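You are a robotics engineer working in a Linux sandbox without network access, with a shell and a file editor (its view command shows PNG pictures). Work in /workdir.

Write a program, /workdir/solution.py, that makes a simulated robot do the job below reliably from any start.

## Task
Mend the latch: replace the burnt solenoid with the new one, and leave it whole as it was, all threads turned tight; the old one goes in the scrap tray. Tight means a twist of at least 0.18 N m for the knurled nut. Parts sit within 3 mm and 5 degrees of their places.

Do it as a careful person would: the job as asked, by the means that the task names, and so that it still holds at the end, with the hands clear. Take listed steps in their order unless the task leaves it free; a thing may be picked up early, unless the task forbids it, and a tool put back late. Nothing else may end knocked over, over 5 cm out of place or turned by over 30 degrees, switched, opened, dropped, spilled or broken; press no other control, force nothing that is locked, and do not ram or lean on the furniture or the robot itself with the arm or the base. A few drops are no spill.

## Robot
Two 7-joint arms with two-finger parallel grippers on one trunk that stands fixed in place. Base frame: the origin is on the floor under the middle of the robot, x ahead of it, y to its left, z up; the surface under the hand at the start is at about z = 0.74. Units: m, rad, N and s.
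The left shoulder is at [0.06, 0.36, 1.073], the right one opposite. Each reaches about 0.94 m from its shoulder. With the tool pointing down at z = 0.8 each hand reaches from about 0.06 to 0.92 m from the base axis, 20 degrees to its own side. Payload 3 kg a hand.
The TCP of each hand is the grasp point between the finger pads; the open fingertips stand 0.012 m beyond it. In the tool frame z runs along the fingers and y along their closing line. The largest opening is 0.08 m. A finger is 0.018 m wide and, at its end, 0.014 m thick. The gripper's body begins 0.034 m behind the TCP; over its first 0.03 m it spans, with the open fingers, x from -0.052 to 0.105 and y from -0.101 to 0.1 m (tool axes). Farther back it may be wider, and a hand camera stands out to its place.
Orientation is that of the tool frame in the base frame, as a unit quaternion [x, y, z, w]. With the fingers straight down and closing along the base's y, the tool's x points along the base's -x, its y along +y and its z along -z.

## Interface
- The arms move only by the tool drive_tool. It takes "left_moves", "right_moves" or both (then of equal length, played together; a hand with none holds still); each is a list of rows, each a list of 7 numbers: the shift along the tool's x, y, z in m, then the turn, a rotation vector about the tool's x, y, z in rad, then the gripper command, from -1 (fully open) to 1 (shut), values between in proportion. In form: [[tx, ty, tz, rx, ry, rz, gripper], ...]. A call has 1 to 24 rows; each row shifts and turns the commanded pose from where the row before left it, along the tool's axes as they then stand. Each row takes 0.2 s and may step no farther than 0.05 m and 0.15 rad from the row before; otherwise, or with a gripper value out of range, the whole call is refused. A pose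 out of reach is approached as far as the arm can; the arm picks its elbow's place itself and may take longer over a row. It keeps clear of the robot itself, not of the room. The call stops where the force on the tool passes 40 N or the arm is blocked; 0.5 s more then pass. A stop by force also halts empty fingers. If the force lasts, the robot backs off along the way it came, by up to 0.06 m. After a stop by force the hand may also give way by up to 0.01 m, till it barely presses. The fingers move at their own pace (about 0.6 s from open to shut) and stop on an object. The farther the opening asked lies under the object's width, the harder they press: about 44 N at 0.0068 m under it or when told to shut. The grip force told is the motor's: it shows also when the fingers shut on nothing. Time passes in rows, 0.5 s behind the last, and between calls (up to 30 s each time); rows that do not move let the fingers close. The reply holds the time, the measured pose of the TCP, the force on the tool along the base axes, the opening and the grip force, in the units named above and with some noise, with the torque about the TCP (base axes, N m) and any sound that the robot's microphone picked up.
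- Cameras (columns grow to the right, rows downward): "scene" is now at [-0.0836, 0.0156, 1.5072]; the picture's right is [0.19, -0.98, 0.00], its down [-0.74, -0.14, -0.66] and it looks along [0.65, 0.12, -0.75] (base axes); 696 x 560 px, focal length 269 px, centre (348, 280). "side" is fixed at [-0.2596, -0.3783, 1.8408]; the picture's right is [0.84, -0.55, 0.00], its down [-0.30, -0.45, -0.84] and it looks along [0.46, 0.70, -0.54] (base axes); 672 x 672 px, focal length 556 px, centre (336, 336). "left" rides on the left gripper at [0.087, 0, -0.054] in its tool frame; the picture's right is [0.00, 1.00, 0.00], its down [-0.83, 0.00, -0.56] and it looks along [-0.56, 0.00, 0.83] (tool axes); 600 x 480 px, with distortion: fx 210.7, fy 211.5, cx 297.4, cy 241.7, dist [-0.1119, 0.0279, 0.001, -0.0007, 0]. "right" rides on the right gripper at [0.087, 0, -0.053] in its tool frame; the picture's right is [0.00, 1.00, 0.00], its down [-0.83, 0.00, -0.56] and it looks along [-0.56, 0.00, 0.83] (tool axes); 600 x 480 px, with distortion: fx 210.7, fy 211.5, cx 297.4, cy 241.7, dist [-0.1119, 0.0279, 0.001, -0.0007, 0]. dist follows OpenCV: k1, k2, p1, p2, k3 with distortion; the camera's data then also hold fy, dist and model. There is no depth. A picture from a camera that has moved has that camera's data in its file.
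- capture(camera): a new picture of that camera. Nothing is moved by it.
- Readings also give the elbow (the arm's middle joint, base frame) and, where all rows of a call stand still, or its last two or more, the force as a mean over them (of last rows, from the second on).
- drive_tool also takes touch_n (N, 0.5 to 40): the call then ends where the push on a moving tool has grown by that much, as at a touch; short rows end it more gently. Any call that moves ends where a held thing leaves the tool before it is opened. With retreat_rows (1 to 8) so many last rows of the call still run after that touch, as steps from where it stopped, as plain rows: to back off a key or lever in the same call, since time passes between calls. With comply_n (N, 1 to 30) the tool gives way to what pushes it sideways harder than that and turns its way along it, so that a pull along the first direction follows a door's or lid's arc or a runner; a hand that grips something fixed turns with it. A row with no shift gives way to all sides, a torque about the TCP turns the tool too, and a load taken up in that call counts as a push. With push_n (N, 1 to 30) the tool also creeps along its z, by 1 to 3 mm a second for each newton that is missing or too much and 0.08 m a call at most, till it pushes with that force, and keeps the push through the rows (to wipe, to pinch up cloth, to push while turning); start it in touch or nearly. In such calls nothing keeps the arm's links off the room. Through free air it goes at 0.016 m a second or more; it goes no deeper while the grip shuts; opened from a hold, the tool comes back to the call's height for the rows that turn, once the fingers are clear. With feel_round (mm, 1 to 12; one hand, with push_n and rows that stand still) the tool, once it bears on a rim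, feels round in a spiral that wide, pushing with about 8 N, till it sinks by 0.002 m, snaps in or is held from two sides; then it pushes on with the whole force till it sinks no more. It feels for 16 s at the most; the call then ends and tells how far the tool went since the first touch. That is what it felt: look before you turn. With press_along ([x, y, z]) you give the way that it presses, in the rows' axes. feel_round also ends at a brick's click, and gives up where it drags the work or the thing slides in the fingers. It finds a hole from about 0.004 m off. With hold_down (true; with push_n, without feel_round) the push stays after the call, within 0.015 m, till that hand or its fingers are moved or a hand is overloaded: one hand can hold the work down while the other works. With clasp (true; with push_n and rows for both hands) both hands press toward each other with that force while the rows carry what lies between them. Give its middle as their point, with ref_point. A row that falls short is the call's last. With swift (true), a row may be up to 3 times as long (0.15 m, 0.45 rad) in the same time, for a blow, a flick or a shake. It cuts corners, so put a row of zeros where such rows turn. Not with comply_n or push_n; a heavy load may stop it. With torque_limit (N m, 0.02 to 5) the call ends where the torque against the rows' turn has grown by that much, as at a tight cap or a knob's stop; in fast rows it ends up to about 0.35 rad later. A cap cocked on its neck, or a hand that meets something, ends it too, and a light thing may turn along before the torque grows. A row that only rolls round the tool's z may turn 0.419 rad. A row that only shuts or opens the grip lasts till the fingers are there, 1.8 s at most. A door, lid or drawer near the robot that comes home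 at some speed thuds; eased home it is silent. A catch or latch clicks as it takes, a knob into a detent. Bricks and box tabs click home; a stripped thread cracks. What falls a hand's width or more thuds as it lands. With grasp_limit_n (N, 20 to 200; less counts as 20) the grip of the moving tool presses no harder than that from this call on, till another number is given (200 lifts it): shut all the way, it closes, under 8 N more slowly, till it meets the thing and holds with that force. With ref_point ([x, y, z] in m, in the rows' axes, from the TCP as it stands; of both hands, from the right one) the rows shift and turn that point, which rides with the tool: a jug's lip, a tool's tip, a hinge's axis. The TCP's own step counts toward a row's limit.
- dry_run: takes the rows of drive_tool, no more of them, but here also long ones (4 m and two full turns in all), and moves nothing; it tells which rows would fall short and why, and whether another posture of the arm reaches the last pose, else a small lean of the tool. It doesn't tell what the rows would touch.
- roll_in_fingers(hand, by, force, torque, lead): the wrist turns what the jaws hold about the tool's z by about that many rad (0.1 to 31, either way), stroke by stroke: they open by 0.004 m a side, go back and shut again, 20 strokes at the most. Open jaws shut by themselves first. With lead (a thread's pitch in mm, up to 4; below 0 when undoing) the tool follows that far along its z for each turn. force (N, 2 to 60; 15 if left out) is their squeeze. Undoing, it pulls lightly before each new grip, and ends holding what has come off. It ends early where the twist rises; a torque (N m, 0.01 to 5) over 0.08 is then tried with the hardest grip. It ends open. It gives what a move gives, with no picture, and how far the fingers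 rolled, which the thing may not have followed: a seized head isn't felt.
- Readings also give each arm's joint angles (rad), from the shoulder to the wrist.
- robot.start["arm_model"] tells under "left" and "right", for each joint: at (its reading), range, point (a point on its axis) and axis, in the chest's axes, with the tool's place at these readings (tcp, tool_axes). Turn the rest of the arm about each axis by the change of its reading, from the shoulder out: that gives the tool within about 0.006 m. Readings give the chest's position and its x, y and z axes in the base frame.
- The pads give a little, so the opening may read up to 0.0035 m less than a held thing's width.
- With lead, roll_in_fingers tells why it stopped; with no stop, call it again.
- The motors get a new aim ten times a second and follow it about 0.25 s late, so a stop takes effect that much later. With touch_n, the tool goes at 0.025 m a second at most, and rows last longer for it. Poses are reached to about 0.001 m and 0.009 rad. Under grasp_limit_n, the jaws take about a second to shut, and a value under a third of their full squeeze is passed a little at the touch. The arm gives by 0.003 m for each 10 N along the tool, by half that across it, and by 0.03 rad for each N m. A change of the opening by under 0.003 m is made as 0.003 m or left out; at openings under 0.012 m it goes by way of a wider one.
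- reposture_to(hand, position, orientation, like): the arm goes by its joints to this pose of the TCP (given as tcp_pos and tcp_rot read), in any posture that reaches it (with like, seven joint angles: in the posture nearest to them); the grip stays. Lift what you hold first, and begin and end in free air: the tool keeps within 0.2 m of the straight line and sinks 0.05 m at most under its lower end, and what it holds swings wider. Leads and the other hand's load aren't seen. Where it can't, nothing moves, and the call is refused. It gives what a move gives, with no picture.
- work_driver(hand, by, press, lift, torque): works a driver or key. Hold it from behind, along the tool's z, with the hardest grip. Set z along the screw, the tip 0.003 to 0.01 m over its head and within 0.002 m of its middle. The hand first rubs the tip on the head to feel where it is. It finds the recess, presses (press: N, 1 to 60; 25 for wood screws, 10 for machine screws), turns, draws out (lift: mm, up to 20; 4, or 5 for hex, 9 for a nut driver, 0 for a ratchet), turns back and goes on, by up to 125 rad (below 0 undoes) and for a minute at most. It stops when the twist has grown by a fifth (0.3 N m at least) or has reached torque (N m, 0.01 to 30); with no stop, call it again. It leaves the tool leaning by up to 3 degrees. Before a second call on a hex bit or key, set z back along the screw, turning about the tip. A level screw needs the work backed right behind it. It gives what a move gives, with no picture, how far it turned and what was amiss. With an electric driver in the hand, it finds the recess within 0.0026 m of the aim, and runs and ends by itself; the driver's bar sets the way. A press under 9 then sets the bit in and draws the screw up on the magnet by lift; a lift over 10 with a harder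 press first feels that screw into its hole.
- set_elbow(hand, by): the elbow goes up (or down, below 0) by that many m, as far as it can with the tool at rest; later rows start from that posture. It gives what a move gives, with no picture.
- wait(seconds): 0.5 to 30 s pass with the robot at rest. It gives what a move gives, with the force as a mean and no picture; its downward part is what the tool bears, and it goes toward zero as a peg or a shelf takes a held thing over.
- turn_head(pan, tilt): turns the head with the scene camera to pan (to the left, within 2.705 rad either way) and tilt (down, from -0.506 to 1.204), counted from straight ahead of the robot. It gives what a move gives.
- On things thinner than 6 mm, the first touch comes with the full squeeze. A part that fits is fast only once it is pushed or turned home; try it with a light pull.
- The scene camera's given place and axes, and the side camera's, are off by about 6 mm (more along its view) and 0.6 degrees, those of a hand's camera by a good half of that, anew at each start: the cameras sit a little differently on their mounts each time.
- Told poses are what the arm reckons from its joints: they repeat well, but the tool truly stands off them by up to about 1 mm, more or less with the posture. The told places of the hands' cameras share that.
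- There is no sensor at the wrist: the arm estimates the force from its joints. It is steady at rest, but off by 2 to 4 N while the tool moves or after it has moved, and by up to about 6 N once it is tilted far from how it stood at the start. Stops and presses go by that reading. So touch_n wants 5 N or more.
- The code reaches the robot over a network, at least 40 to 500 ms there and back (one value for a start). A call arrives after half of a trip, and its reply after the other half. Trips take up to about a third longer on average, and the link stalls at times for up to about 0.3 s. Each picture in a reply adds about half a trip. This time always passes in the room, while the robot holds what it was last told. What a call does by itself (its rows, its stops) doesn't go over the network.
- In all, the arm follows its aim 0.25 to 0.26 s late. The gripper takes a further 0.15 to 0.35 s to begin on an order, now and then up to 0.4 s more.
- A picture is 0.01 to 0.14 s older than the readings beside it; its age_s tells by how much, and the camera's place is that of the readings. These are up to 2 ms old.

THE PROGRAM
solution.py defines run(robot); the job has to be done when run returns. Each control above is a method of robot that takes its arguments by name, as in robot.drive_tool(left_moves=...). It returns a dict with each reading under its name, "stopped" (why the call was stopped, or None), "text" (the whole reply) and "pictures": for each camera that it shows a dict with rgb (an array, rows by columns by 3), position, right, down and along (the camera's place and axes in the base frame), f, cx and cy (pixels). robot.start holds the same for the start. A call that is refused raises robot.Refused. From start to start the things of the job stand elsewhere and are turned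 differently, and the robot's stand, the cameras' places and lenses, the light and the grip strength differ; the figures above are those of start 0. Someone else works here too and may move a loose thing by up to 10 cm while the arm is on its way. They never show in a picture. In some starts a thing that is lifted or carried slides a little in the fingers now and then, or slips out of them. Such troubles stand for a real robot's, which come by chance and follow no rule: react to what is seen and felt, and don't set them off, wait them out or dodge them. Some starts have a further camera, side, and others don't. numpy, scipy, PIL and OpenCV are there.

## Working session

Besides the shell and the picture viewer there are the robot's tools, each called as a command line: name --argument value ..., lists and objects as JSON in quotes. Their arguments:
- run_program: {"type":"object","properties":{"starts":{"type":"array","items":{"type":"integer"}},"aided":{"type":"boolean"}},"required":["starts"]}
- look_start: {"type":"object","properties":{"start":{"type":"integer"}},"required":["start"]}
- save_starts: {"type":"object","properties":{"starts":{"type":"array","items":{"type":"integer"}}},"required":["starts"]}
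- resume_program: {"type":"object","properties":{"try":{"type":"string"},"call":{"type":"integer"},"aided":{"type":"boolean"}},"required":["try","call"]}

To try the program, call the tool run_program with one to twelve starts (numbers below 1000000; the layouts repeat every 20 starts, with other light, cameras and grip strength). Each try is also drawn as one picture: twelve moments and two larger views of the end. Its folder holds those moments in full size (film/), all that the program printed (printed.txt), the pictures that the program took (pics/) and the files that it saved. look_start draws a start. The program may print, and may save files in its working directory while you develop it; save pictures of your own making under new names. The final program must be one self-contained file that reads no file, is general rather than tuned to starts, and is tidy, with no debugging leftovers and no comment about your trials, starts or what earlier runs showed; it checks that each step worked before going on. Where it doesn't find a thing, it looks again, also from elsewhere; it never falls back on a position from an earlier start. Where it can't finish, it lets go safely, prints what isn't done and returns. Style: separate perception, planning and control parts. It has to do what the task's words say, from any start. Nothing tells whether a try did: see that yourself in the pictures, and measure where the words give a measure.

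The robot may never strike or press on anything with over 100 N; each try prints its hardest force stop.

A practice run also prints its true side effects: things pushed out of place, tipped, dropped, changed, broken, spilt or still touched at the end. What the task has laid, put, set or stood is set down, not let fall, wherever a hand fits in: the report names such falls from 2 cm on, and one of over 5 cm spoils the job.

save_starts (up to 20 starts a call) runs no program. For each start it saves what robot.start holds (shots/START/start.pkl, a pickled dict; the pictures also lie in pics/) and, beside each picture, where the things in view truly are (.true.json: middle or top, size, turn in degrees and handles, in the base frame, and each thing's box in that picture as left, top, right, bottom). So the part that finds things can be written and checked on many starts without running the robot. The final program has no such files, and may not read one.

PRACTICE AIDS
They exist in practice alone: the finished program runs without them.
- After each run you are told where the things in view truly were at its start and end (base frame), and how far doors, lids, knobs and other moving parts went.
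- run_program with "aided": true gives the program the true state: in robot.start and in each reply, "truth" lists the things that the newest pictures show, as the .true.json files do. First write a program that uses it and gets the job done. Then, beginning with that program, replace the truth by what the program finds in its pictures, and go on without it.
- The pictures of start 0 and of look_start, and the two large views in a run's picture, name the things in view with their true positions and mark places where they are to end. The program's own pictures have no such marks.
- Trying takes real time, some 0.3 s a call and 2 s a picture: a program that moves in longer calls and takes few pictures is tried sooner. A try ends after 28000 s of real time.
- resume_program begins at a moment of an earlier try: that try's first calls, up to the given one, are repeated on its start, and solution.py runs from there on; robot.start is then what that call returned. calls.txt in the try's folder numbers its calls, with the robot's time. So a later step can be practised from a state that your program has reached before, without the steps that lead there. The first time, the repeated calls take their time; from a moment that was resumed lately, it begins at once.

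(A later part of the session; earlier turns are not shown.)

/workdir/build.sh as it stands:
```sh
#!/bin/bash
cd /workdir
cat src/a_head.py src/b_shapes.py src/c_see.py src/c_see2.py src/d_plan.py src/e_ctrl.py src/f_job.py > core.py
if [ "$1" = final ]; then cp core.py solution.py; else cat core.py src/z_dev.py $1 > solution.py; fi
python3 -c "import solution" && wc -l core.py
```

```bash
cd /workdir && cat src/e_ctrl.py src/z_dev.py
```

```text
# ---------------------------------------------------------------------------
# Control
# ---------------------------------------------------------------------------

TOOL_SIGNS = np.array([-1.0, 1.0, -1.0])      # the tool's axes against the hand's upright ones
ROW_TIME = 0.2
ROWS_A_CALL = 24
TOUCH = 8.0


class Arm:
    """One arm with its gripper and camera. All poses are those of the upright hand frame."""

    def __init__(self, robot, side):
        self.robot = robot
        self.side = side
        self.reply = robot.start
        self.aim = self.pose
        self.gap = self.opening
        self.camera_to_hand = np.linalg.inv(camera_pose(robot.start["pictures"][side])) @ self.pose
        self.mount = np.eye(4)

    @property
    def pose(self):
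        pose = shift(*self.reply[f"{self.side}_tcp_pos"])
        pose[:3, :3] = Rotation.from_quat(self.reply[f"{self.side}_tcp_rot"]).as_matrix() * TOOL_SIGNS
        return pose

    @property
    def opening(self):
        return self.reply[f"{self.side}_opening"]

    @property
    def wrist(self):
        """The wrist angle of the aim, counted on past half a turn as the last joint tells."""
        joint = SIDE[self.side] * (self.reply[f"{self.side}_joint angles"][6] + WRIST_MIDDLE)
        return joint + wrapped(wrist_angle(self.side, self.aim) - joint)

    def holds(self, part):
        return self.gap == 0 and -0.004 < self.opening - part.width < 0.002

    def look(self):
        picture = self.robot.capture(camera=self.side)["pictures"][self.side]
        return View(picture, self.mount, self.camera_to_hand, self.opening)

    def drive(self, steps, **options):
        """Plays steps (shift and turn in the hand's frame); returns why they were stopped, or None."""
        command = float(np.clip(1 - 2 * self.gap / 0.08, -1, 1))
        rows = [[*(np.tile(TOOL_SIGNS, 2) * step).tolist(), command] for step in steps]
        calls = -(-len(rows) // ROWS_A_CALL)
        for chunk in np.array_split(np.array(rows), calls):
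            self.reply = self.robot.drive_tool(**{f"{self.side}_moves": chunk.tolist()}, **options)
            if self.reply["stopped"]:
                self.aim = self.pose
                break
        return self.reply["stopped"]

    def move(self, *targets, speed=0.2, rest=0, **options):
        """Goes through the targets in straight lines; returns why it was stopped, or None."""
        steps, pose, wrist = [], self.aim, self.wrist
        for target in targets:
            turn = wrist_turn(self.side, pose, target, wrist)
            steps += line_steps(pose, target, turn, speed * ROW_TIME)
            pose, wrist = target, wrist_angle(self.side, target)
        self.aim = pose
        return self.drive(steps + [np.zeros(6)] * rest, **options)

    def reach(self, *targets, speed=0.2, rest=0):
        """A move through free air, which has to arrive."""
        stopped = self.move(*targets, speed=speed, rest=rest)
        distance, angle = self.miss(targets[-1])
        if stopped or distance > 0.008 or angle > 0.08:
            self.aim = self.pose
            raise Trouble(f"the {self.side} hand did not arrive ({stopped or 'it fell short'})")

    def settle(self, target):
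        """Brings the measured pose as close to a nearby target as the arm allows."""
        for _ in range(2):
            distance, angle = self.miss(target)
            if distance < 0.0003 and angle < 0.004:
                break
            self.aim = self.pose
            self.reach(target, speed=0.05, rest=1)

    def miss(self, target):
        error = np.linalg.inv(self.pose) @ target
        return np.linalg.norm(error[:3, 3]), Rotation.from_matrix(error[:3, :3]).magnitude()

    def rise(self, by, speed=0.1):
        self.reach(shift(z=by) @ self.aim, speed=speed)

    def lower(self, z, force=TOUCH):
        """Goes straight down to z; returns whether it met something on the way."""
        target = at_height(self.aim, z)
        touched = self.move(target, speed=0.025, touch_n=force) is not None
        if touched:
            self.aim = at_height(target, self.pose[2, 3])
        return touched

    def open(self, gap):
        if gap != self.gap:
            self.gap = gap
            self.drive([np.zeros(6)])

    def close(self, force):
        self.gap = 0
        self.drive([np.zeros(6)], grasp_limit_n=force)

    def feel_in(self):
        """Feels round for the seat of what the hand presses on its rim."""
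        self.drive([np.zeros(6)] * 4, push_n=9, feel_round=3)
        self.aim = self.pose

    def twist(self, angle, step, **options):
        """Rolls the hand about its own axis; returns the angle turned and whether it was stopped."""
        count = int(np.ceil(abs(angle) / step))
        before = self.wrist
        self.aim = self.aim @ shift(rz=angle)
        stopped = self.drive([np.array([0, 0, 0, 0, 0, angle / count])] * count, **options)
        if "push_n" in options:
            self.aim = self.pose
        return self.wrist - before, stopped is not None

    def comes_free(self):
        """Pulls lightly at what the hand holds: it either follows, or the hand goes back."""
        start, height = self.aim, self.pose[2, 3]
        for pull, least in ((0.003, 0.0012), (0.006, 0.0036)):
            self.move(shift(z=pull) @ start, rest=1)
            if self.pose[2, 3] - height < least:
                self.move(start)
                return False
        return True

    def tighten(self, angle, torque, pitch):
        """Screws in with the wrist's own strokes; returns the angle rolled and whether the torque was met."""
        self.reply = self.robot.roll_in_fingers(hand=self.side, by=angle, force=30, torque=torque, lead=pitch * 1000)
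        self.aim, self.gap = self.pose, self.opening
        return self.reply.get("fingers rolled", 0.0), "torque" in (self.reply["stopped"] or "")


def line_steps(start, goal, turn, stride):
    """Equal steps from one hand pose to another, turning about the vertical by turn."""
    leans = [Rotation.from_matrix((shift(rz=-heading(pose)) @ pose)[:3, :3]).as_rotvec() for pose in (start, goal)]
    way = goal[:3, 3] - start[:3, 3]
    length, lean = np.linalg.norm(way), np.linalg.norm(leans[1] - leans[0])
    if length < 1e-9 and max(map(np.linalg.norm, leans)) < 1e-9:
        count = max(1, int(np.ceil(abs(turn) / 0.4)))
        return [np.array([0, 0, 0, 0, 0, turn / count])] * count
    count = max(1, int(np.ceil(max(length / stride, (abs(turn) + lean) / 0.145))))
    poses = [shift(*(start[:3, 3] + share * way), rz=heading(start) + share * turn)
             @ shift(0, 0, 0, *(leans[0] + share * (leans[1] - leans[0]))) for share in np.linspace(0, 1, count + 1)]
    moves = [np.linalg.inv(before) @ after for before, after in zip(poses, poses[1:])]
    return [np.r_[move[:3, 3], Rotation.from_matrix(move[:3, :3]).as_rotvec()] for move in moves]




# ---- development tail: logging only
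import pickle as _pk, time as _time, traceback as _tb
_LOG = []
def _ps(P): return None if P is None else str(np.round(P[:3,3]*1000,1).tolist())+str(np.round(np.degrees(Rotation.from_matrix(P[:3,:3]).as_euler('xyz')),1).tolist())
class _Proxy:
    def __init__(s, robot):
        s.r=robot; s.start=robot.start; s.Refused=robot.Refused; s.t=0; s.n=0; s.pics=0; s.f=open('log.txt','w'); s.truth=None
    def say(s,*a): s.f.write(' '.join(str(x) for x in a)+'\n'); s.f.flush()
    def __getattr__(s, name):
        def call(**k):
            r=getattr(s.r,name)(**k); s.n+=1
            e={kk:v for kk,v in r.items() if kk!='pictures'}
            e['pictures']={c:{**{kk:v for kk,v in p.items() if kk!='rgb'},'png':cv2.imencode('.png',np.ascontiguousarray(p['rgb']))[1]} for c,p in (r.get('pictures') or {}).items()}
            _LOG.append((name,k,e))
            side='left' if 'left_moves' in k or k.get('hand')=='left' else 'right'
            if 't' in r:
                s.t=r['t']; rows=k.get(side+'_moves')
                snd=[f'{kk}:{v}' for kk,v in r.items() if 'sound' in kk or 'hear' in kk]
                Rm=Rotation.from_quat(r[side+'_tcp_rot']).as_matrix()*TOOL_SIGNS
                s.say(f'#{s.n} t{s.t} {name[:5]} {side[0]}',len(rows) if rows else '',{kk:v for kk,v in k.items() if 'moves' not in kk} or '',r[side+'_tcp_pos'],np.round(np.degrees(Rotation.from_matrix(Rm).as_euler('xyz')),1).tolist(),'F',r[side+'_ft_force'],'Tz',r[side+'_ft_torque'][2],'o',r[side+'_opening'],r[side+'_finger_force'],r.get('fingers rolled',''),*snd,(r['stopped'] or '')[:150])
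            else: s.say(f'#{s.n} capture',k['camera'])
            if r.get('truth'):
                tr={x['name'][:7]:(x['centre'],x['yaw'],x['tilt']) for x in r['truth'] if 'centre' in x and x['name'] not in('orange t-shirt',)}
                new={n:v for n,v in tr.items() if (s.truth or {}).get(n)!=v}
                s.truth={**(s.truth or {}),**tr}
                if new: s.say('      TRUTH',new)
            return r
        return call
def _instrument(say):
    g=globals()
    def wrap(name,fmt):
        f=g[name]
        def w(*a,**k):
            r=f(*a,**k); say('    ',name,fmt(a,k,r)); return r
        g[name]=w
    wrap('fit',lambda a,k,r:f'{a[1][0][0].colour} {_ps(a[2])} -> {_ps(r.pose)} sup {r.support:.2f}'+(f' mount {_ps(r.mount)}' if len(a[0])>1 else ''))
    wrap('in_fingers',lambda a,k,r:f'{k} {_ps(r)}')
    wrap('plunger_signs',lambda a,k,r:np.round(r,3))
    wrap('colour_share',lambda a,k,r:f'{a[1].name} {r:.2f}')
    wrap('sits',lambda a,k,r:r)
    wrap('filled',lambda a,k,r:r)
    wrap('choose_grasp',lambda a,k,r:f'{r.side} {_ps(r.offset)} {r.gap} {r.direct}')
    wrap('parking_place',lambda a,k,r:_ps(r))
    for n in ('survey','remove_nut','remove_cover','scrap_old','install','refit_nut','withdraw','locate','pick','insert','set_down','let_go','screw_on','unscrew','find_pocket'):
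        def mk(n,f):
            def w(self,*a,**k):
                say('>>',n,*[x.name for x in a if isinstance(x,Part)])
                try: return f(self,*a,**k)
                except Trouble as e: say('!!',n,e); raise
            return w
        setattr(Job,n,mk(n,getattr(Job,n)))
_run=run
def run(robot):
    p=_Proxy(robot); _instrument(p.say)
    try: _run(p)
    except Exception: print(_tb.format_exc()[-1500:])
    finally: _pk.dump((robot.start,_LOG),open('log.pkl','wb'))
```

```bash
cd /workdir && cat src/f_job.py; cat dbg.py
```

```text
# ---------------------------------------------------------------------------
# The job
# ---------------------------------------------------------------------------

PITCH = 0.001
THREAD = 0.006            # how far the nut rises before it is free
NUT_TORQUE = 0.3
STROKE = np.radians(270)
GRIP = {NUT: 40, COVER: 35, NEW: 40, OLD: 40}


@dataclass
class Hold:
    arm: Arm
    part: Part
    offset: np.ndarray        # the part's pose in the hand's frame
    seen: np.ndarray = None   # what the camera made of that pose when the part was taken


class Job:
    def __init__(self, robot):
        self.robot = robot
        self.arms = {side: Arm(robot, side) for side in SIDE}
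        self.right = self.arms["right"]
        self.latch = None
        self.bench = None
        self.where = {}           # the last known pose of each part
        self.seated = set()       # the parts that sit in the latch
        self.hold = None

    # The steps, in their order

    def steps(self):
        return [("find the latch and the parts", self.survey),
                ("take the nut off", self.remove_nut),
                ("take the cover off", self.remove_cover),
                ("put the burnt solenoid in the scrap tray", self.scrap_old),
                ("fit the new solenoid", lambda: self.install(NEW)),
                ("put the cover back", lambda: self.install(COVER)),
                ("turn the nut tight", self.refit_nut),
                ("take the hands away", self.withdraw)]

    def survey(self):
        """Finds the latch, calibrates the right camera on it and maps the table."""
        arm = self.right
        self.rest(self.arms["left"])
        high, latch = self.find_latch()
        closed = latch_scene({COVER, NUT})
        views = [high]
        for z, turn in ((0.16, -np.pi / 2), (0.10, np.pi / 2), (0.09, 0)):
            hand = latch @ shift(z=z, rz=turn)
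            arm.reach(upright(hand, heading(arm.aim)), hand, rest=2)
            views.append(arm.look())
        mount_slack = (0.003, 0.003, 0.008, 0.007, 0.007, 0.007)
        found = fit(views, closed, latch, (0.01, 0.01, 0, 0, 0, 0.05), (), mount_slack, (24, 14, 8, 4, 2, 2))
        if found.support < 0.6:
            raise Trouble("the latch does not look as expected")

        arm.open(NUT.jaw_gap)
        top = found.pose @ SEAT[NUT] @ shift(z=FINGERTIP)
        arm.reach(shift(z=0.02) @ top, speed=0.1)
        if not arm.lower(top[2, 3] - 0.006) or arm.pose[2, 3] > top[2, 3] + 0.004:
            raise Trouble("the cover's top is not where it seemed")
        latch = shift(z=arm.pose[2, 3] - top[2, 3]) @ found.pose
        arm.rise(NUT.grasp_z - FINGERTIP)
        found = fit(views, closed, latch, (0.002, 0.002, 0, 0, 0, 0.01), (), mount_slack, (4, 2, 2))
        self.latch, arm.mount = found.pose, found.mount
        self.seated = {NUT, COVER, OLD}
        self.where = {part: self.seat(part) for part in self.seated}

        trays = [pose for score, pose in blobs(high, TRAY)[:1] if score > 0.6]
        self.bench = Bench(high, self.latch, self.scene() + [(TRAY.solids[0], pose) for pose in trays])
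        for part in (TRAY, NEW):
            self.where.update((part, pose) for pose in self.candidates(high, part)[:1])

    def remove_nut(self):
        arm = self.right
        pose = self.locate(NUT, arm)
        if NUT in self.seated:
            self.unscrew()
        elif self.out_of_the_way(NUT, pose):
            return
        else:
            self.pick(NUT, "right", [])
        self.park()

    def remove_cover(self):
        if COVER in self.seated or not self.out_of_the_way(COVER, self.locate(COVER, self.right)):
            self.pick(COVER, "right", [self.seat(COVER)])
            self.park()
        if OLD in self.seated:
            self.find_pocket()

    def scrap_old(self):
        if TRAY not in self.where:
            self.locate(TRAY, self.right)
        side = min(SIDE, key=lambda side: np.linalg.norm(self.where[TRAY][:2, 3] - SHOULDER[side]))
        self.fetch(OLD, side, tray_places(self.where[TRAY]))
        arm = self.hold.arm
        for _ in range(4):
            tray = self.where[TRAY]
            place = self.handiest(tray_places(tray))
            self.travel(arm, self.hand_at(place, TRAY.height + 0.01), rest=1)
            seen = sight(self.look(arm), TRAY, tray, self.scene(TRAY), self.bench)
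            self.where[TRAY] = self.locate(TRAY, arm) if seen is None else seen
            if apart(self.where[TRAY], tray) < 0.012:
                break
        else:
            raise Trouble("the tray does not stay in its place")
        self.set_down(self.handiest(tray_places(self.where[TRAY])), TRAY.height + 0.005)
        self.check_tray(arm)

    def install(self, part):
        self.fetch(part, "right", [self.seat(part)])
        if part in self.seated:
            return
        self.insert(self.seat(part), 0.002)
        self.release()
        self.locate(part, self.right)
        if part not in self.seated:
            raise Trouble(f"the {part.name} does not sit in its place")

    def refit_nut(self):
        arm = self.right
        wound = with_wrist("right", self.seat(NUT), STROKE / 2 + 0.15)
        self.fetch(NUT, "right", [wound])
        if NUT in self.seated:
            self.grip_nut(shift(z=THREAD + NUT.grasp_z) @ wound)
        else:
            self.hold.offset = self.hold.offset @ shift(rz=-heading(self.hold.offset))
            self.hold.seen = self.hold.seen @ shift(rz=-heading(self.hold.seen))
            self.insert(shift(z=THREAD) @ wound, 0.0013)
        self.screw_on()

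    def withdraw(self):
        for arm in self.arms.values():
            self.rest(arm)

    # Looking

    def seat(self, part):
        return self.latch @ SEAT[part]

    def scene(self, *without):
        """What the cameras should see, but for the given and the held parts."""
        held = self.hold and self.hold.part
        loose = [body for part, pose in self.where.items() if part not in (*without, held, TRAY)
                 for body in placed(part.solids, pose)]
        return placed((*LATCH_BASE, LATCH_RIM), self.latch) + loose

    def look(self, arm):
        return arm.look()

    def find_latch(self):
        """Looks down on the latch from high up; returns that view and the latch's rough pose."""
        arm = self.right
        for rough in self.latch_hints():
            arm.reach(at_height(arm.aim, max(arm.aim[2, 3], REST["right"][2, 3])),
                      shift(rough[0, 3] + 0.037, rough[1, 3] - 0.12, 1.10), rest=1)
            view = arm.look()
            for score, pose in blobs(view, COVER, TABLE + PLATE_Z):
                if score > 0.8 and apart(pose, rough) < 0.04:
                    latch = at_height(upright(pose, heading(pose) % np.pi), TABLE)
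                    return view, fit([view], latch_scene({COVER, NUT}), latch, (0.01, 0.01, 0, 0, 0, 0.1), spans=(4, 2)).pose
        raise Trouble("the latch is nowhere to be seen")

    def latch_hints(self):
        """Places where the head's camera sees something like the cover."""
        for view in self.head_views():
            yield from (pose for score, pose in blobs(view, COVER, TABLE + PLATE_Z)[:2]
                        if score > 0.8 and comfortable("right", upright(pose, 0)))

    def head_views(self):
        yield View(self.robot.capture(camera="scene")["pictures"]["scene"])
        self.withdraw()
        for pan in (0.0, 0.4, -0.4):
            self.robot.turn_head(pan=pan, tilt=0.95)
            yield View(self.robot.capture(camera="scene")["pictures"]["scene"])

    def candidates(self, view, part):
        return [pose for score, pose in blobs(view, part) if score > 0.45 and self.bench.allows(view, pose)]

    def searches(self, part, arm):
        """Rough poses for a part: the last known one, then what shows from high up and from the head."""
        if part in self.where:
            yield self.where[part]
        for sideways in (0.0, 0.17 * SIDE[arm.side]):
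            self.travel(arm, shift(self.latch[0, 3] + 0.03, self.latch[1, 3] + sideways, 1.05), rest=1)
            yield from self.candidates(self.look(arm), part)[:2]
        if not self.hold:
            for view in self.head_views():
                yield from self.candidates(view, part)[:1]

    def locate(self, part, arm):
        """Finds a part and looks at it from right above; returns its pose."""
        if part in self.seated:
            return self.seat(part)
        for guess in self.searches(part, arm):
            pose = self.look_closely(part, arm, guess)
            if pose is not None:
                self.where[part] = pose
                return pose
        raise Trouble(f"the {part.name} is nowhere to be seen")

    def look_closely(self, part, arm, guess):
        shun = None
        for _ in range(5):
            hand = viewpoint(arm.side, part, guess, arm.aim, self.moving_points(arm), self.bodies(), shun)
            if not comfortable(arm.side, hand) and not self.hold:
                arm = self.arms["left" if arm.side == "right" else "right"]
                hand = viewpoint(arm.side, part, guess, arm.aim, self.moving_points(arm), self.bodies(), shun)
            if not comfortable(arm.side, hand):
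                return None
            self.travel(arm, hand, rest=1)
            view = self.look(arm)
            if part in SEAT and apart(guess, self.seat(part)) < 0.08 and sits(view, part, self.seat(part), self.scene(part)):
                self.seated.add(part)
                return self.seat(part)
            pose = sight(view, part, at_height(guess, TABLE), self.scene(part), self.bench)
            if pose is None and shun is not None:
                return None
            if pose is not None and apart(pose, guess) > 0.025:
                guess = pose
                continue
            if pose is not None and part is NEW:
                pose = plunger_ahead(view, pose)
            if pose is not None:
                return pose
            shun = heading(hand)
        return None

    def find_pocket(self):
        """Looks into the open latch for the burnt solenoid, which tells which way round the latch is."""
        arm = self.right
        for turn in (0, -np.pi / 2):
            self.travel(arm, self.latch @ shift(z=0.1, rz=turn), rest=1)
            view = self.look(arm)
            ends = [self.latch, self.latch @ shift(rz=np.pi)]
            shares = [colour_share(view, OLD, end @ SEAT[OLD]) for end in ends]
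            if max(shares) > min(shares) + 0.3:
                if shares[1] > shares[0]:
                    self.latch = ends[1]
                    self.where[COVER] = self.where[COVER] @ shift(rz=np.pi)
                self.where[OLD] = self.seat(OLD)
                return
        raise Trouble("the burnt solenoid does not show in the latch")

    def check_tray(self, arm):
        place = self.where[OLD]
        self.travel(arm, upright(place, heading(arm.aim)) @ shift(x=0.04, z=0.09), rest=1)
        view = self.look(arm)
        tray = sight(view, TRAY, self.where[TRAY], self.scene(), self.bench)
        if tray is None or not filled(view, tray):
            raise Trouble("the burnt solenoid does not show in the tray")
        self.where[TRAY] = tray

    def check_hold(self, view):
        """Follows a small slide of the held part between the pads; a larger one needs a new grasp."""
        hold = self.hold
        seen = in_fingers(view, hold.part, hold.seen, self.scene())
        if seen is None:
            raise Trouble(f"the {hold.part.name} does not show in the fingers as it was taken")
        offset = seen @ np.linalg.inv(hold.seen) @ hold.offset
        lean = Rotation.from_matrix((np.linalg.inv(upright(offset)) @ offset)[:3, :3]).magnitude()
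        slide = np.linalg.norm(offset[:3, 3] - hold.offset[:3, 3])
        if lean > 0.05 or slide > 0.0012:
            hold.offset, hold.seen = offset, seen
        if lean > 0.05 or slide > 0.005:
            raise Trouble(f"the {hold.part.name} has slid in the fingers")

    # Moving

    def bodies(self, *without, leaflet=True):
        """What the hands must keep clear of."""
        held = self.hold and self.hold.part
        parts = [(block(part), pose) for part, pose in self.where.items() if part not in (*without, held)]
        return placed(LATCH_BLOCKS, self.latch) + parts + self.bench.heaps + [self.bench.leaflet] * leaflet

    def moving_points(self, arm):
        points = hand_points(arm.opening)
        if self.hold and self.hold.arm is arm:
            points = np.vstack([points, apply(self.hold.offset, footprint(self.hold.part))])
        return points

    def rest(self, arm):
        rest = REST[arm.side]
        if apart(arm.aim, rest) < 0.01:
            return
        if self.bench:
            self.go(arm, rest)
        else:
            arm.reach(at_height(upright(arm.aim), rest[2, 3]), rest)

    def travel(self, arm, goal, rest=0):
        for other in self.arms.values():
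            if other is not arm:
                self.rest(other)
        self.go(arm, goal, rest)

    def go(self, arm, goal, rest=0):
        speed = 0.12 if self.hold and self.hold.arm is arm else 0.24
        turn = wrist_turn(arm.side, arm.aim, goal, arm.wrist)
        way = route(arm.aim, goal, turn, self.moving_points(arm), self.bodies(), 0.8 * speed * ROW_TIME)
        arm.reach(*way, speed=speed, rest=rest)
        if self.hold and not self.hold.arm.holds(self.hold.part):
            raise Trouble(f"the {self.hold.part.name} has slipped out")

    # Taking and putting

    def out_of_the_way(self, part, pose):
        return (part not in self.seated
                and room(apply(shift(z=0.002) @ pose, footprint(part)), self.bodies(part)) > 0.015)

    def hand_at(self, pose, above=0.0):
        """The hand pose that puts the held part's lowest point this far above a pose."""
        offset = self.hold.offset
        level = at_height(upright(offset), apply(offset, footprint(self.hold.part))[:, 2].min())
        return shift(z=above) @ pose @ np.linalg.inv(level)

    def handiest(self, places):
        arm = self.hold.arm

        def cost(place):
            hand = self.hand_at(place)
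            space = room(apply(hand, hand_points(OLD.jaw_gap)), self.bodies(TRAY))
            return (100 * (not comfortable(arm.side, hand)) - 500 * min(space, 0.004)
                    - 100 * min(room(apply(hand, hand_points(OLD.jaw_gap)), [self.bench.leaflet]), 0.02)
                    + abs(wrist_turn(arm.side, arm.aim, hand, arm.wrist)))

        return min(places, key=cost)

    def fetch(self, part, side, goals):
        """Takes a part so that this arm can bring it to a goal, by way of the table if need be."""
        for _ in range(3):
            if part is not OLD and self.locate(part, self.arms[side]) is not None and part in self.seated:
                return
            if self.pick(part, side, goals, located=part is not OLD).direct:
                return
            self.park()
        raise Trouble(f"the {part.name} cannot be taken the right way round")

    def pick(self, part, side, goals, located=False):
        """Grips a part from above and lifts it clear of where it lay."""
        for _ in range(4):
            pose = self.where[part] if located else self.locate(part, self.arms[side])
            located = False
            others = self.bodies(part, leaflet=False)
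            grasp = choose_grasp(part, pose, side, goals, others, self.bench.leaflet)
            arm, to_hand = self.arms[grasp.side], np.linalg.inv(grasp.offset)
            arm.open(grasp.gap)
            above = shift(z=part.height - part.grasp_z + FINGERTIP + 0.02)
            self.travel(arm, above @ pose @ to_hand, rest=1)
            if part in self.seated:
                break
            view = self.look(arm)
            seen = sight(view, part, pose, self.scene(part), self.bench)
            if seen is not None:
                self.where[part] = seen
                backward = part is NEW and plunger_signs(view, seen)[0] > 0.12
                if apart(seen, pose) < 0.004 and abs(wrapped(heading(seen) - heading(pose))) < 0.1 and not backward:
                    pose = seen
                    break
        else:
            raise Trouble(f"the {part.name} does not stay in its place")

        hand = pose @ to_hand
        arm.settle(above @ hand)
        if arm.lower(hand[2, 3]) and arm.pose[2, 3] > hand[2, 3] + 0.004:
            raise Trouble(f"the hand met something on its way to the {part.name}")
        arm.close(GRIP[part])
        if not arm.holds(part):
            raise Trouble(f"the fingers did not close on the {part.name}")
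        self.hold = Hold(arm, part, np.linalg.inv(arm.pose) @ pose)
        if part not in self.seated and part is not OLD and grasp.direct:
            view = self.look(arm)
            offset = in_fingers(view, part, grasp.offset, self.scene(), resting=True)
            if offset is None:
                raise Trouble(f"the {part.name} does not show in the fingers")
            self.hold.offset = offset
            self.hold.seen = in_fingers(view, part, offset, self.scene())
        self.lift_out()
        return grasp

    def lift_out(self):
        arm, part = self.hold.arm, self.hold.part
        depth = {COVER: STUD_Z - PLATE_Z + 0.004, NUT: 0.006}.get(part, 0.016) if part in self.seated else 0.008
        self.seated.discard(part)
        arm.rise(depth, speed=0.025)

    def park(self):
        hold = self.hold
        place = parking_place(hold.part, hold.arm.side, hold.offset, hold.arm.aim, self.seat(hold.part),
                              self.bodies(leaflet=False), self.bench)
        self.set_down(place, 0.02)

    def set_down(self, place, above):
        arm, part = self.hold.arm, self.hold.part
        hand = self.hand_at(place)
        self.travel(arm, shift(z=above) @ hand)
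        touched = arm.lower(hand[2, 3] - 0.012)
        if not arm.holds(part):
            raise Trouble(f"the {part.name} has slipped out")
        if not touched or arm.pose[2, 3] > hand[2, 3] + 0.012:
            raise Trouble(f"the {part.name} did not come to rest where it should")
        self.release(place)

    def release(self, place=None):
        arm, part = self.hold.arm, self.hold.part
        self.where[part] = upright(arm.pose @ self.hold.offset) if place is None else place
        self.hold = None
        arm.open(part.width + 0.014)
        arm.rise(part.height - part.grasp_z + FINGERTIP + 0.015)

    def insert(self, seat, tolerance):
        """Lowers the held part to its seat, feeling for the way in where it does not go at once."""
        arm, part = self.hold.arm, self.hold.part
        rim = (0.023 if part is NEW else STUD_Z) + self.latch[2, 3] - seat[2, 3]
        for _ in range(3):
            self.travel(arm, self.hand_at(seat, rim + 0.008), rest=2)
            self.check_hold(self.look(arm))
            hand = self.hand_at(seat)
            arm.settle(shift(z=rim + 0.008) @ hand)
            touched = arm.lower(hand[2, 3] - 0.005)
            if arm.holds(part) and arm.pose[2, 3] > hand[2, 3] + tolerance:
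                touched = arm.lower(hand[2, 3] - 0.005, 12)
            if arm.holds(part) and arm.pose[2, 3] > hand[2, 3] + tolerance:
                arm.feel_in()
            if not arm.holds(part):
                raise Trouble(f"the {part.name} has slipped out")
            if touched and arm.pose[2, 3] < hand[2, 3] + tolerance:
                return
            arm.reach(at_height(upright(arm.pose), hand[2, 3] + rim + 0.008), speed=0.025)
        raise Trouble(f"the {part.name} does not go into its place")

    # The nut

    def grip_nut(self, hand):
        arm = self.right
        arm.open(NUT.jaw_gap)
        if apart(arm.aim, hand) > 0.003 or arm.aim[2, 3] > hand[2, 3] + 0.008:
            self.travel(arm, at_height(hand, self.seat(NUT)[2, 3] + 0.045))
            arm.settle(arm.aim)
            if arm.lower(hand[2, 3]):
                raise Trouble("the hand met something on its way to the nut")
        else:
            arm.reach(upright(hand, heading(arm.aim)), hand)
        arm.close(GRIP[NUT])
        if not arm.holds(NUT):
            self.seated.discard(NUT)
            raise Trouble("the fingers did not close on the nut")

    def unscrew(self):
        arm = self.right
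        start = with_wrist("right", self.seat(NUT) @ shift(z=NUT.grasp_z), -STROKE / 2)
        for stroke in range(14):
            self.grip_nut(shift(z=min(stroke * STROKE / (2 * np.pi) * PITCH, THREAD)) @ start)
            arm.twist(STROKE, 0.4)
            if arm.comes_free():
                self.hold = Hold(arm, NUT, shift(z=-NUT.grasp_z))
                return self.lift_out()
        raise Trouble("the nut does not come off")

    def screw_on(self):
        """Starts the nut on its thread under a light push, runs it down and turns it tight."""
        arm = self.right
        turned, stopped = arm.twist(-STROKE - 0.3, 0.2, push_n=6, torque_limit=0.25)
        if arm.comes_free():
            self.hold = self.hold or Hold(arm, NUT, shift(z=-NUT.grasp_z))
            self.lift_out()
            raise Trouble("the nut did not catch its thread")
        self.hold = None
        self.seated.add(NUT)
        self.where[NUT] = self.seat(NUT)
        start = with_wrist("right", self.seat(NUT) @ shift(z=NUT.grasp_z), STROKE / 2)
        for _ in range(14):
            left = THREAD + turned / (2 * np.pi) * PITCH
            self.grip_nut(shift(z=max(left - 0.0004, 0)) @ start)
            angle, stopped = arm.twist(-STROKE, 0.4 if left > 0.0012 else 0.2, torque_limit=0.2)
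            turned += angle
            if stopped and left < 0.002 or left < -0.001:
                break
        self.grip_nut(with_wrist("right", start, 0.5))
        for _ in range(4):
            rolled, tight = arm.tighten(6, NUT_TORQUE, PITCH)
            if tight and rolled < 0.6:
                return
        raise Trouble("the nut does not come tight")

    # Mishaps

    def attempt(self, step, tries=6):
        """Does a step, starting it over from a safe state when something goes wrong."""
        for left in reversed(range(tries)):
            try:
                return step()
            except Trouble as trouble:
                print(f"{trouble}; {'trying again' if left else 'giving up'}")
                self.let_go()
                if not left:
                    raise

    def let_go(self):
        """Puts down what is held, or notes where it was lost, and raises the hands."""
        for _ in range(2):
            if self.hold and self.hold.arm.holds(self.hold.part):
                try:
                    self.park()
                except Trouble:
                    continue
        if self.hold:
            arm, part = self.hold.arm, self.hold.part
            if arm.holds(part):
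                arm.lower(TABLE)
            self.where[part] = at_height(upright(arm.pose @ self.hold.offset), TABLE)
            self.hold = None
        for arm in self.arms.values():
            if arm.pose[2, 3] < TABLE + 0.09:
                arm.open(max(arm.gap, arm.opening + 0.012 * (arm.opening > 0.01)))
                arm.move(at_height(upright(arm.pose), TABLE + 0.1), speed=0.06)


def run(robot):
    job = Job(robot)
    steps = job.steps()
    for done, (_, step) in enumerate(steps):
        try:
            job.attempt(step)
        except (Trouble, robot.Refused) as trouble:
            if not isinstance(trouble, Trouble):
                job.let_go()
            print(f"Stopped: {trouble}. Not done: {'; '.join(name for name, _ in steps[done:])}.")
            return
    print("The latch is mended, and the burnt solenoid lies in the scrap tray.")
from core import *
import pickle
def draw(view,scene,around=(),span=3,sc=2,crop=None,gain=150):
    im=np.clip(255*(np.clip(view.image*gain/255,0,1))**0.75,0,255).astype(np.uint8)[:,:,::-1]
    im=cv2.resize(im,None,fx=sc,fy=sc,interpolation=cv2.INTER_CUBIC)
    P=lambda p:tuple(np.round((np.array(p)+0.5)*sc*16-8).astype(int).tolist())
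    for s,pose in view.hides:
        pts,_=Solid('x',s.corners,0.002).outline(apply(np.linalg.inv(pose),view.eye))
        for p in view.pixels(apply(pose,pts)): cv2.circle(im,P(p),8,(255,128,0),-1,cv2.LINE_AA,4)
    if scene:
        pts,px,n,c=expected_edges(view,scene,around)
        for p in px: cv2.circle(im,P(p),12,(0,255,255),-1,cv2.LINE_AA,4)
        pts,px,n,c=match_edges(view,scene,around,span)
        for p in px: cv2.circle(im,P(p),10,(255,0,255),-1,cv2.LINE_AA,4)
    if crop: im=im[crop[1]*sc:crop[3]*sc,crop[0]*sc:crop[2]*sc]
    return np.ascontiguousarray(im)
def sheet(ims,cols,path='tmp/a.png'):
    ims=list(ims)
    while len(ims)%cols: ims.append(ims[0]*0)
    cv2.imwrite(path,np.vstack([np.hstack(ims[i:i+cols]) for i in range(0,len(ims),cols)]))
def old(path,opening=0.08,mount=None):
    p=pickle.load(open(path,'rb'));T=np.eye(4);T[:3,:3]=p['R'];T[:3,3]=p['tcp']
    v=View(p,placed(hand_solids(opening),T));v.tool=T;v.truth={x['name']:x for x in (p['truth'] or []) if 'centre' in x}
    if mount is not None: v.pose=v.told@mount
    return v
def ps(P): return str(np.round(P[:3,3]*1000,2))+' '+str(np.round(np.degrees(Rotation.from_matrix(P[:3,:3]).as_euler('xyz')),2))
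def load(run,s): return pickle.load(open(f'runs/{run}_start{s}/data.pkl','rb'))
def mk(d,mount=np.eye(4)):
    v=View(d['pic'],mount,d['c2h'],d['opening']);v.truth={x['name']:x for x in (d.get('truth') or []) if 'centre' in x};return v
def true_pose(T,z=None):
    c=np.array(T['centre'],float);a=np.radians(T['yaw'])
    if 'solenoid' in T['name']: c[:2]+=0.006*np.array([np.cos(a),np.sin(a)]);a+=np.pi
    return shift(c[0],c[1],T['foot_top_z'][0] if z is None else z,rz=a)
def draw_bench(v,B,truth=None):
    im=draw(v,[],sc=1)
    xs,ys=np.meshgrid(np.arange(0.1,1.1,0.003),np.arange(-0.7,0.6,0.003));pts=np.stack([xs.ravel(),ys.ravel(),xs.ravel()*0+TABLE+0.001],1)
    def dots(m,c):
        px=v.pixels(pts[m]);px=px[v.shows(px)].round().astype(int);im[px[:,1],px[:,0]]=c
    dots(abs(B.inset(pts))<0.0015,(0,255,255));dots(abs(depth_in(B.leaflet,pts))<0.0015,(255,0,255))
    for h in B.heaps: dots(abs(depth_in(h,pts+[0,0,0.02]))<0.0015,(0,255,0))
    return im
```

```bash
cd /workdir && ./build.sh
```

```text
1403 core.py
```

run_program --starts '[0]' --aided true

```text
start 0: the program ran to its end; ended at 596 s after 344 calls; force stops 0; side effects: none; picture: runs/014_start0/film.png
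truly, at the start (base frame, m): solenoid middle [0.657, 0.021, 0.752], turned -125.0 degrees; latch cover middle [0.548, 0.051, 0.769], turned -90.0 degrees; knurled nut middle [0.548, 0.051, 0.793], turned -90.0 degrees; scrap tray top [0.577, 0.231, 0.744], turned -4.0 degrees; leaflet middle [0.946, -0.013, 0.873], turned -91.0 degrees; scrap tray middle [0.577, 0.231, 0.752], turned -4.0 degrees; orange t-shirt middle [0.547, -0.456, 0.763], its own corners (two of the hem, then the upper outer ends) [[0.458, -0.476, 0.742], [0.528, -0.535, 0.755], [0.602, -0.544, 0.751], [0.512, -0.355, 0.741]], the middle of its top edge [0.654, -0.489, 0.754], 24% lying open
truly, at the end (base frame, m): solenoid middle [0.657, 0.021, 0.752], turned -125.0 degrees; latch cover middle [0.668, -0.15, 0.756], turned -90.0 degrees; knurled nut middle [0.547, -0.109, 0.748], turned 45.0 degrees; burnt solenoid middle [0.58, 0.233, 0.756], turned -59.0 degrees; scrap tray top [0.577, 0.231, 0.744], turned -4.0 degrees; scrap tray middle [0.577, 0.231, 0.752], turned -4.0 degrees; orange t-shirt middle [0.547, -0.456, 0.763], its own corners (two of the hem, then the upper outer ends) [[0.458, -0.476, 0.742], [0.528, -0.535, 0.755], [0.602, -0.544, 0.751], [0.512, -0.355, 0.741]], the middle of its top edge [0.654, -0.489, 0.754], 24% lying open; leaflet middle [0.946, -0.013, 0.873], turned -91.0 degrees
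the burnt solenoid does not show in the tray; trying again
the burnt solenoid does not stay in its place; trying again
the burnt solenoid does not stay in its place; trying again
the left hand did not arrive (it fell short); trying again
the burnt solenoid does not stay in its place; trying again
the burnt solenoid does not stay in its place; giving up
Stopped: the burnt solenoid does not stay in its place. Not done: put the burnt solenoid in the scrap tray; fit the new solenoid; put the cover back; turn the nut tight; take the hands away.
```

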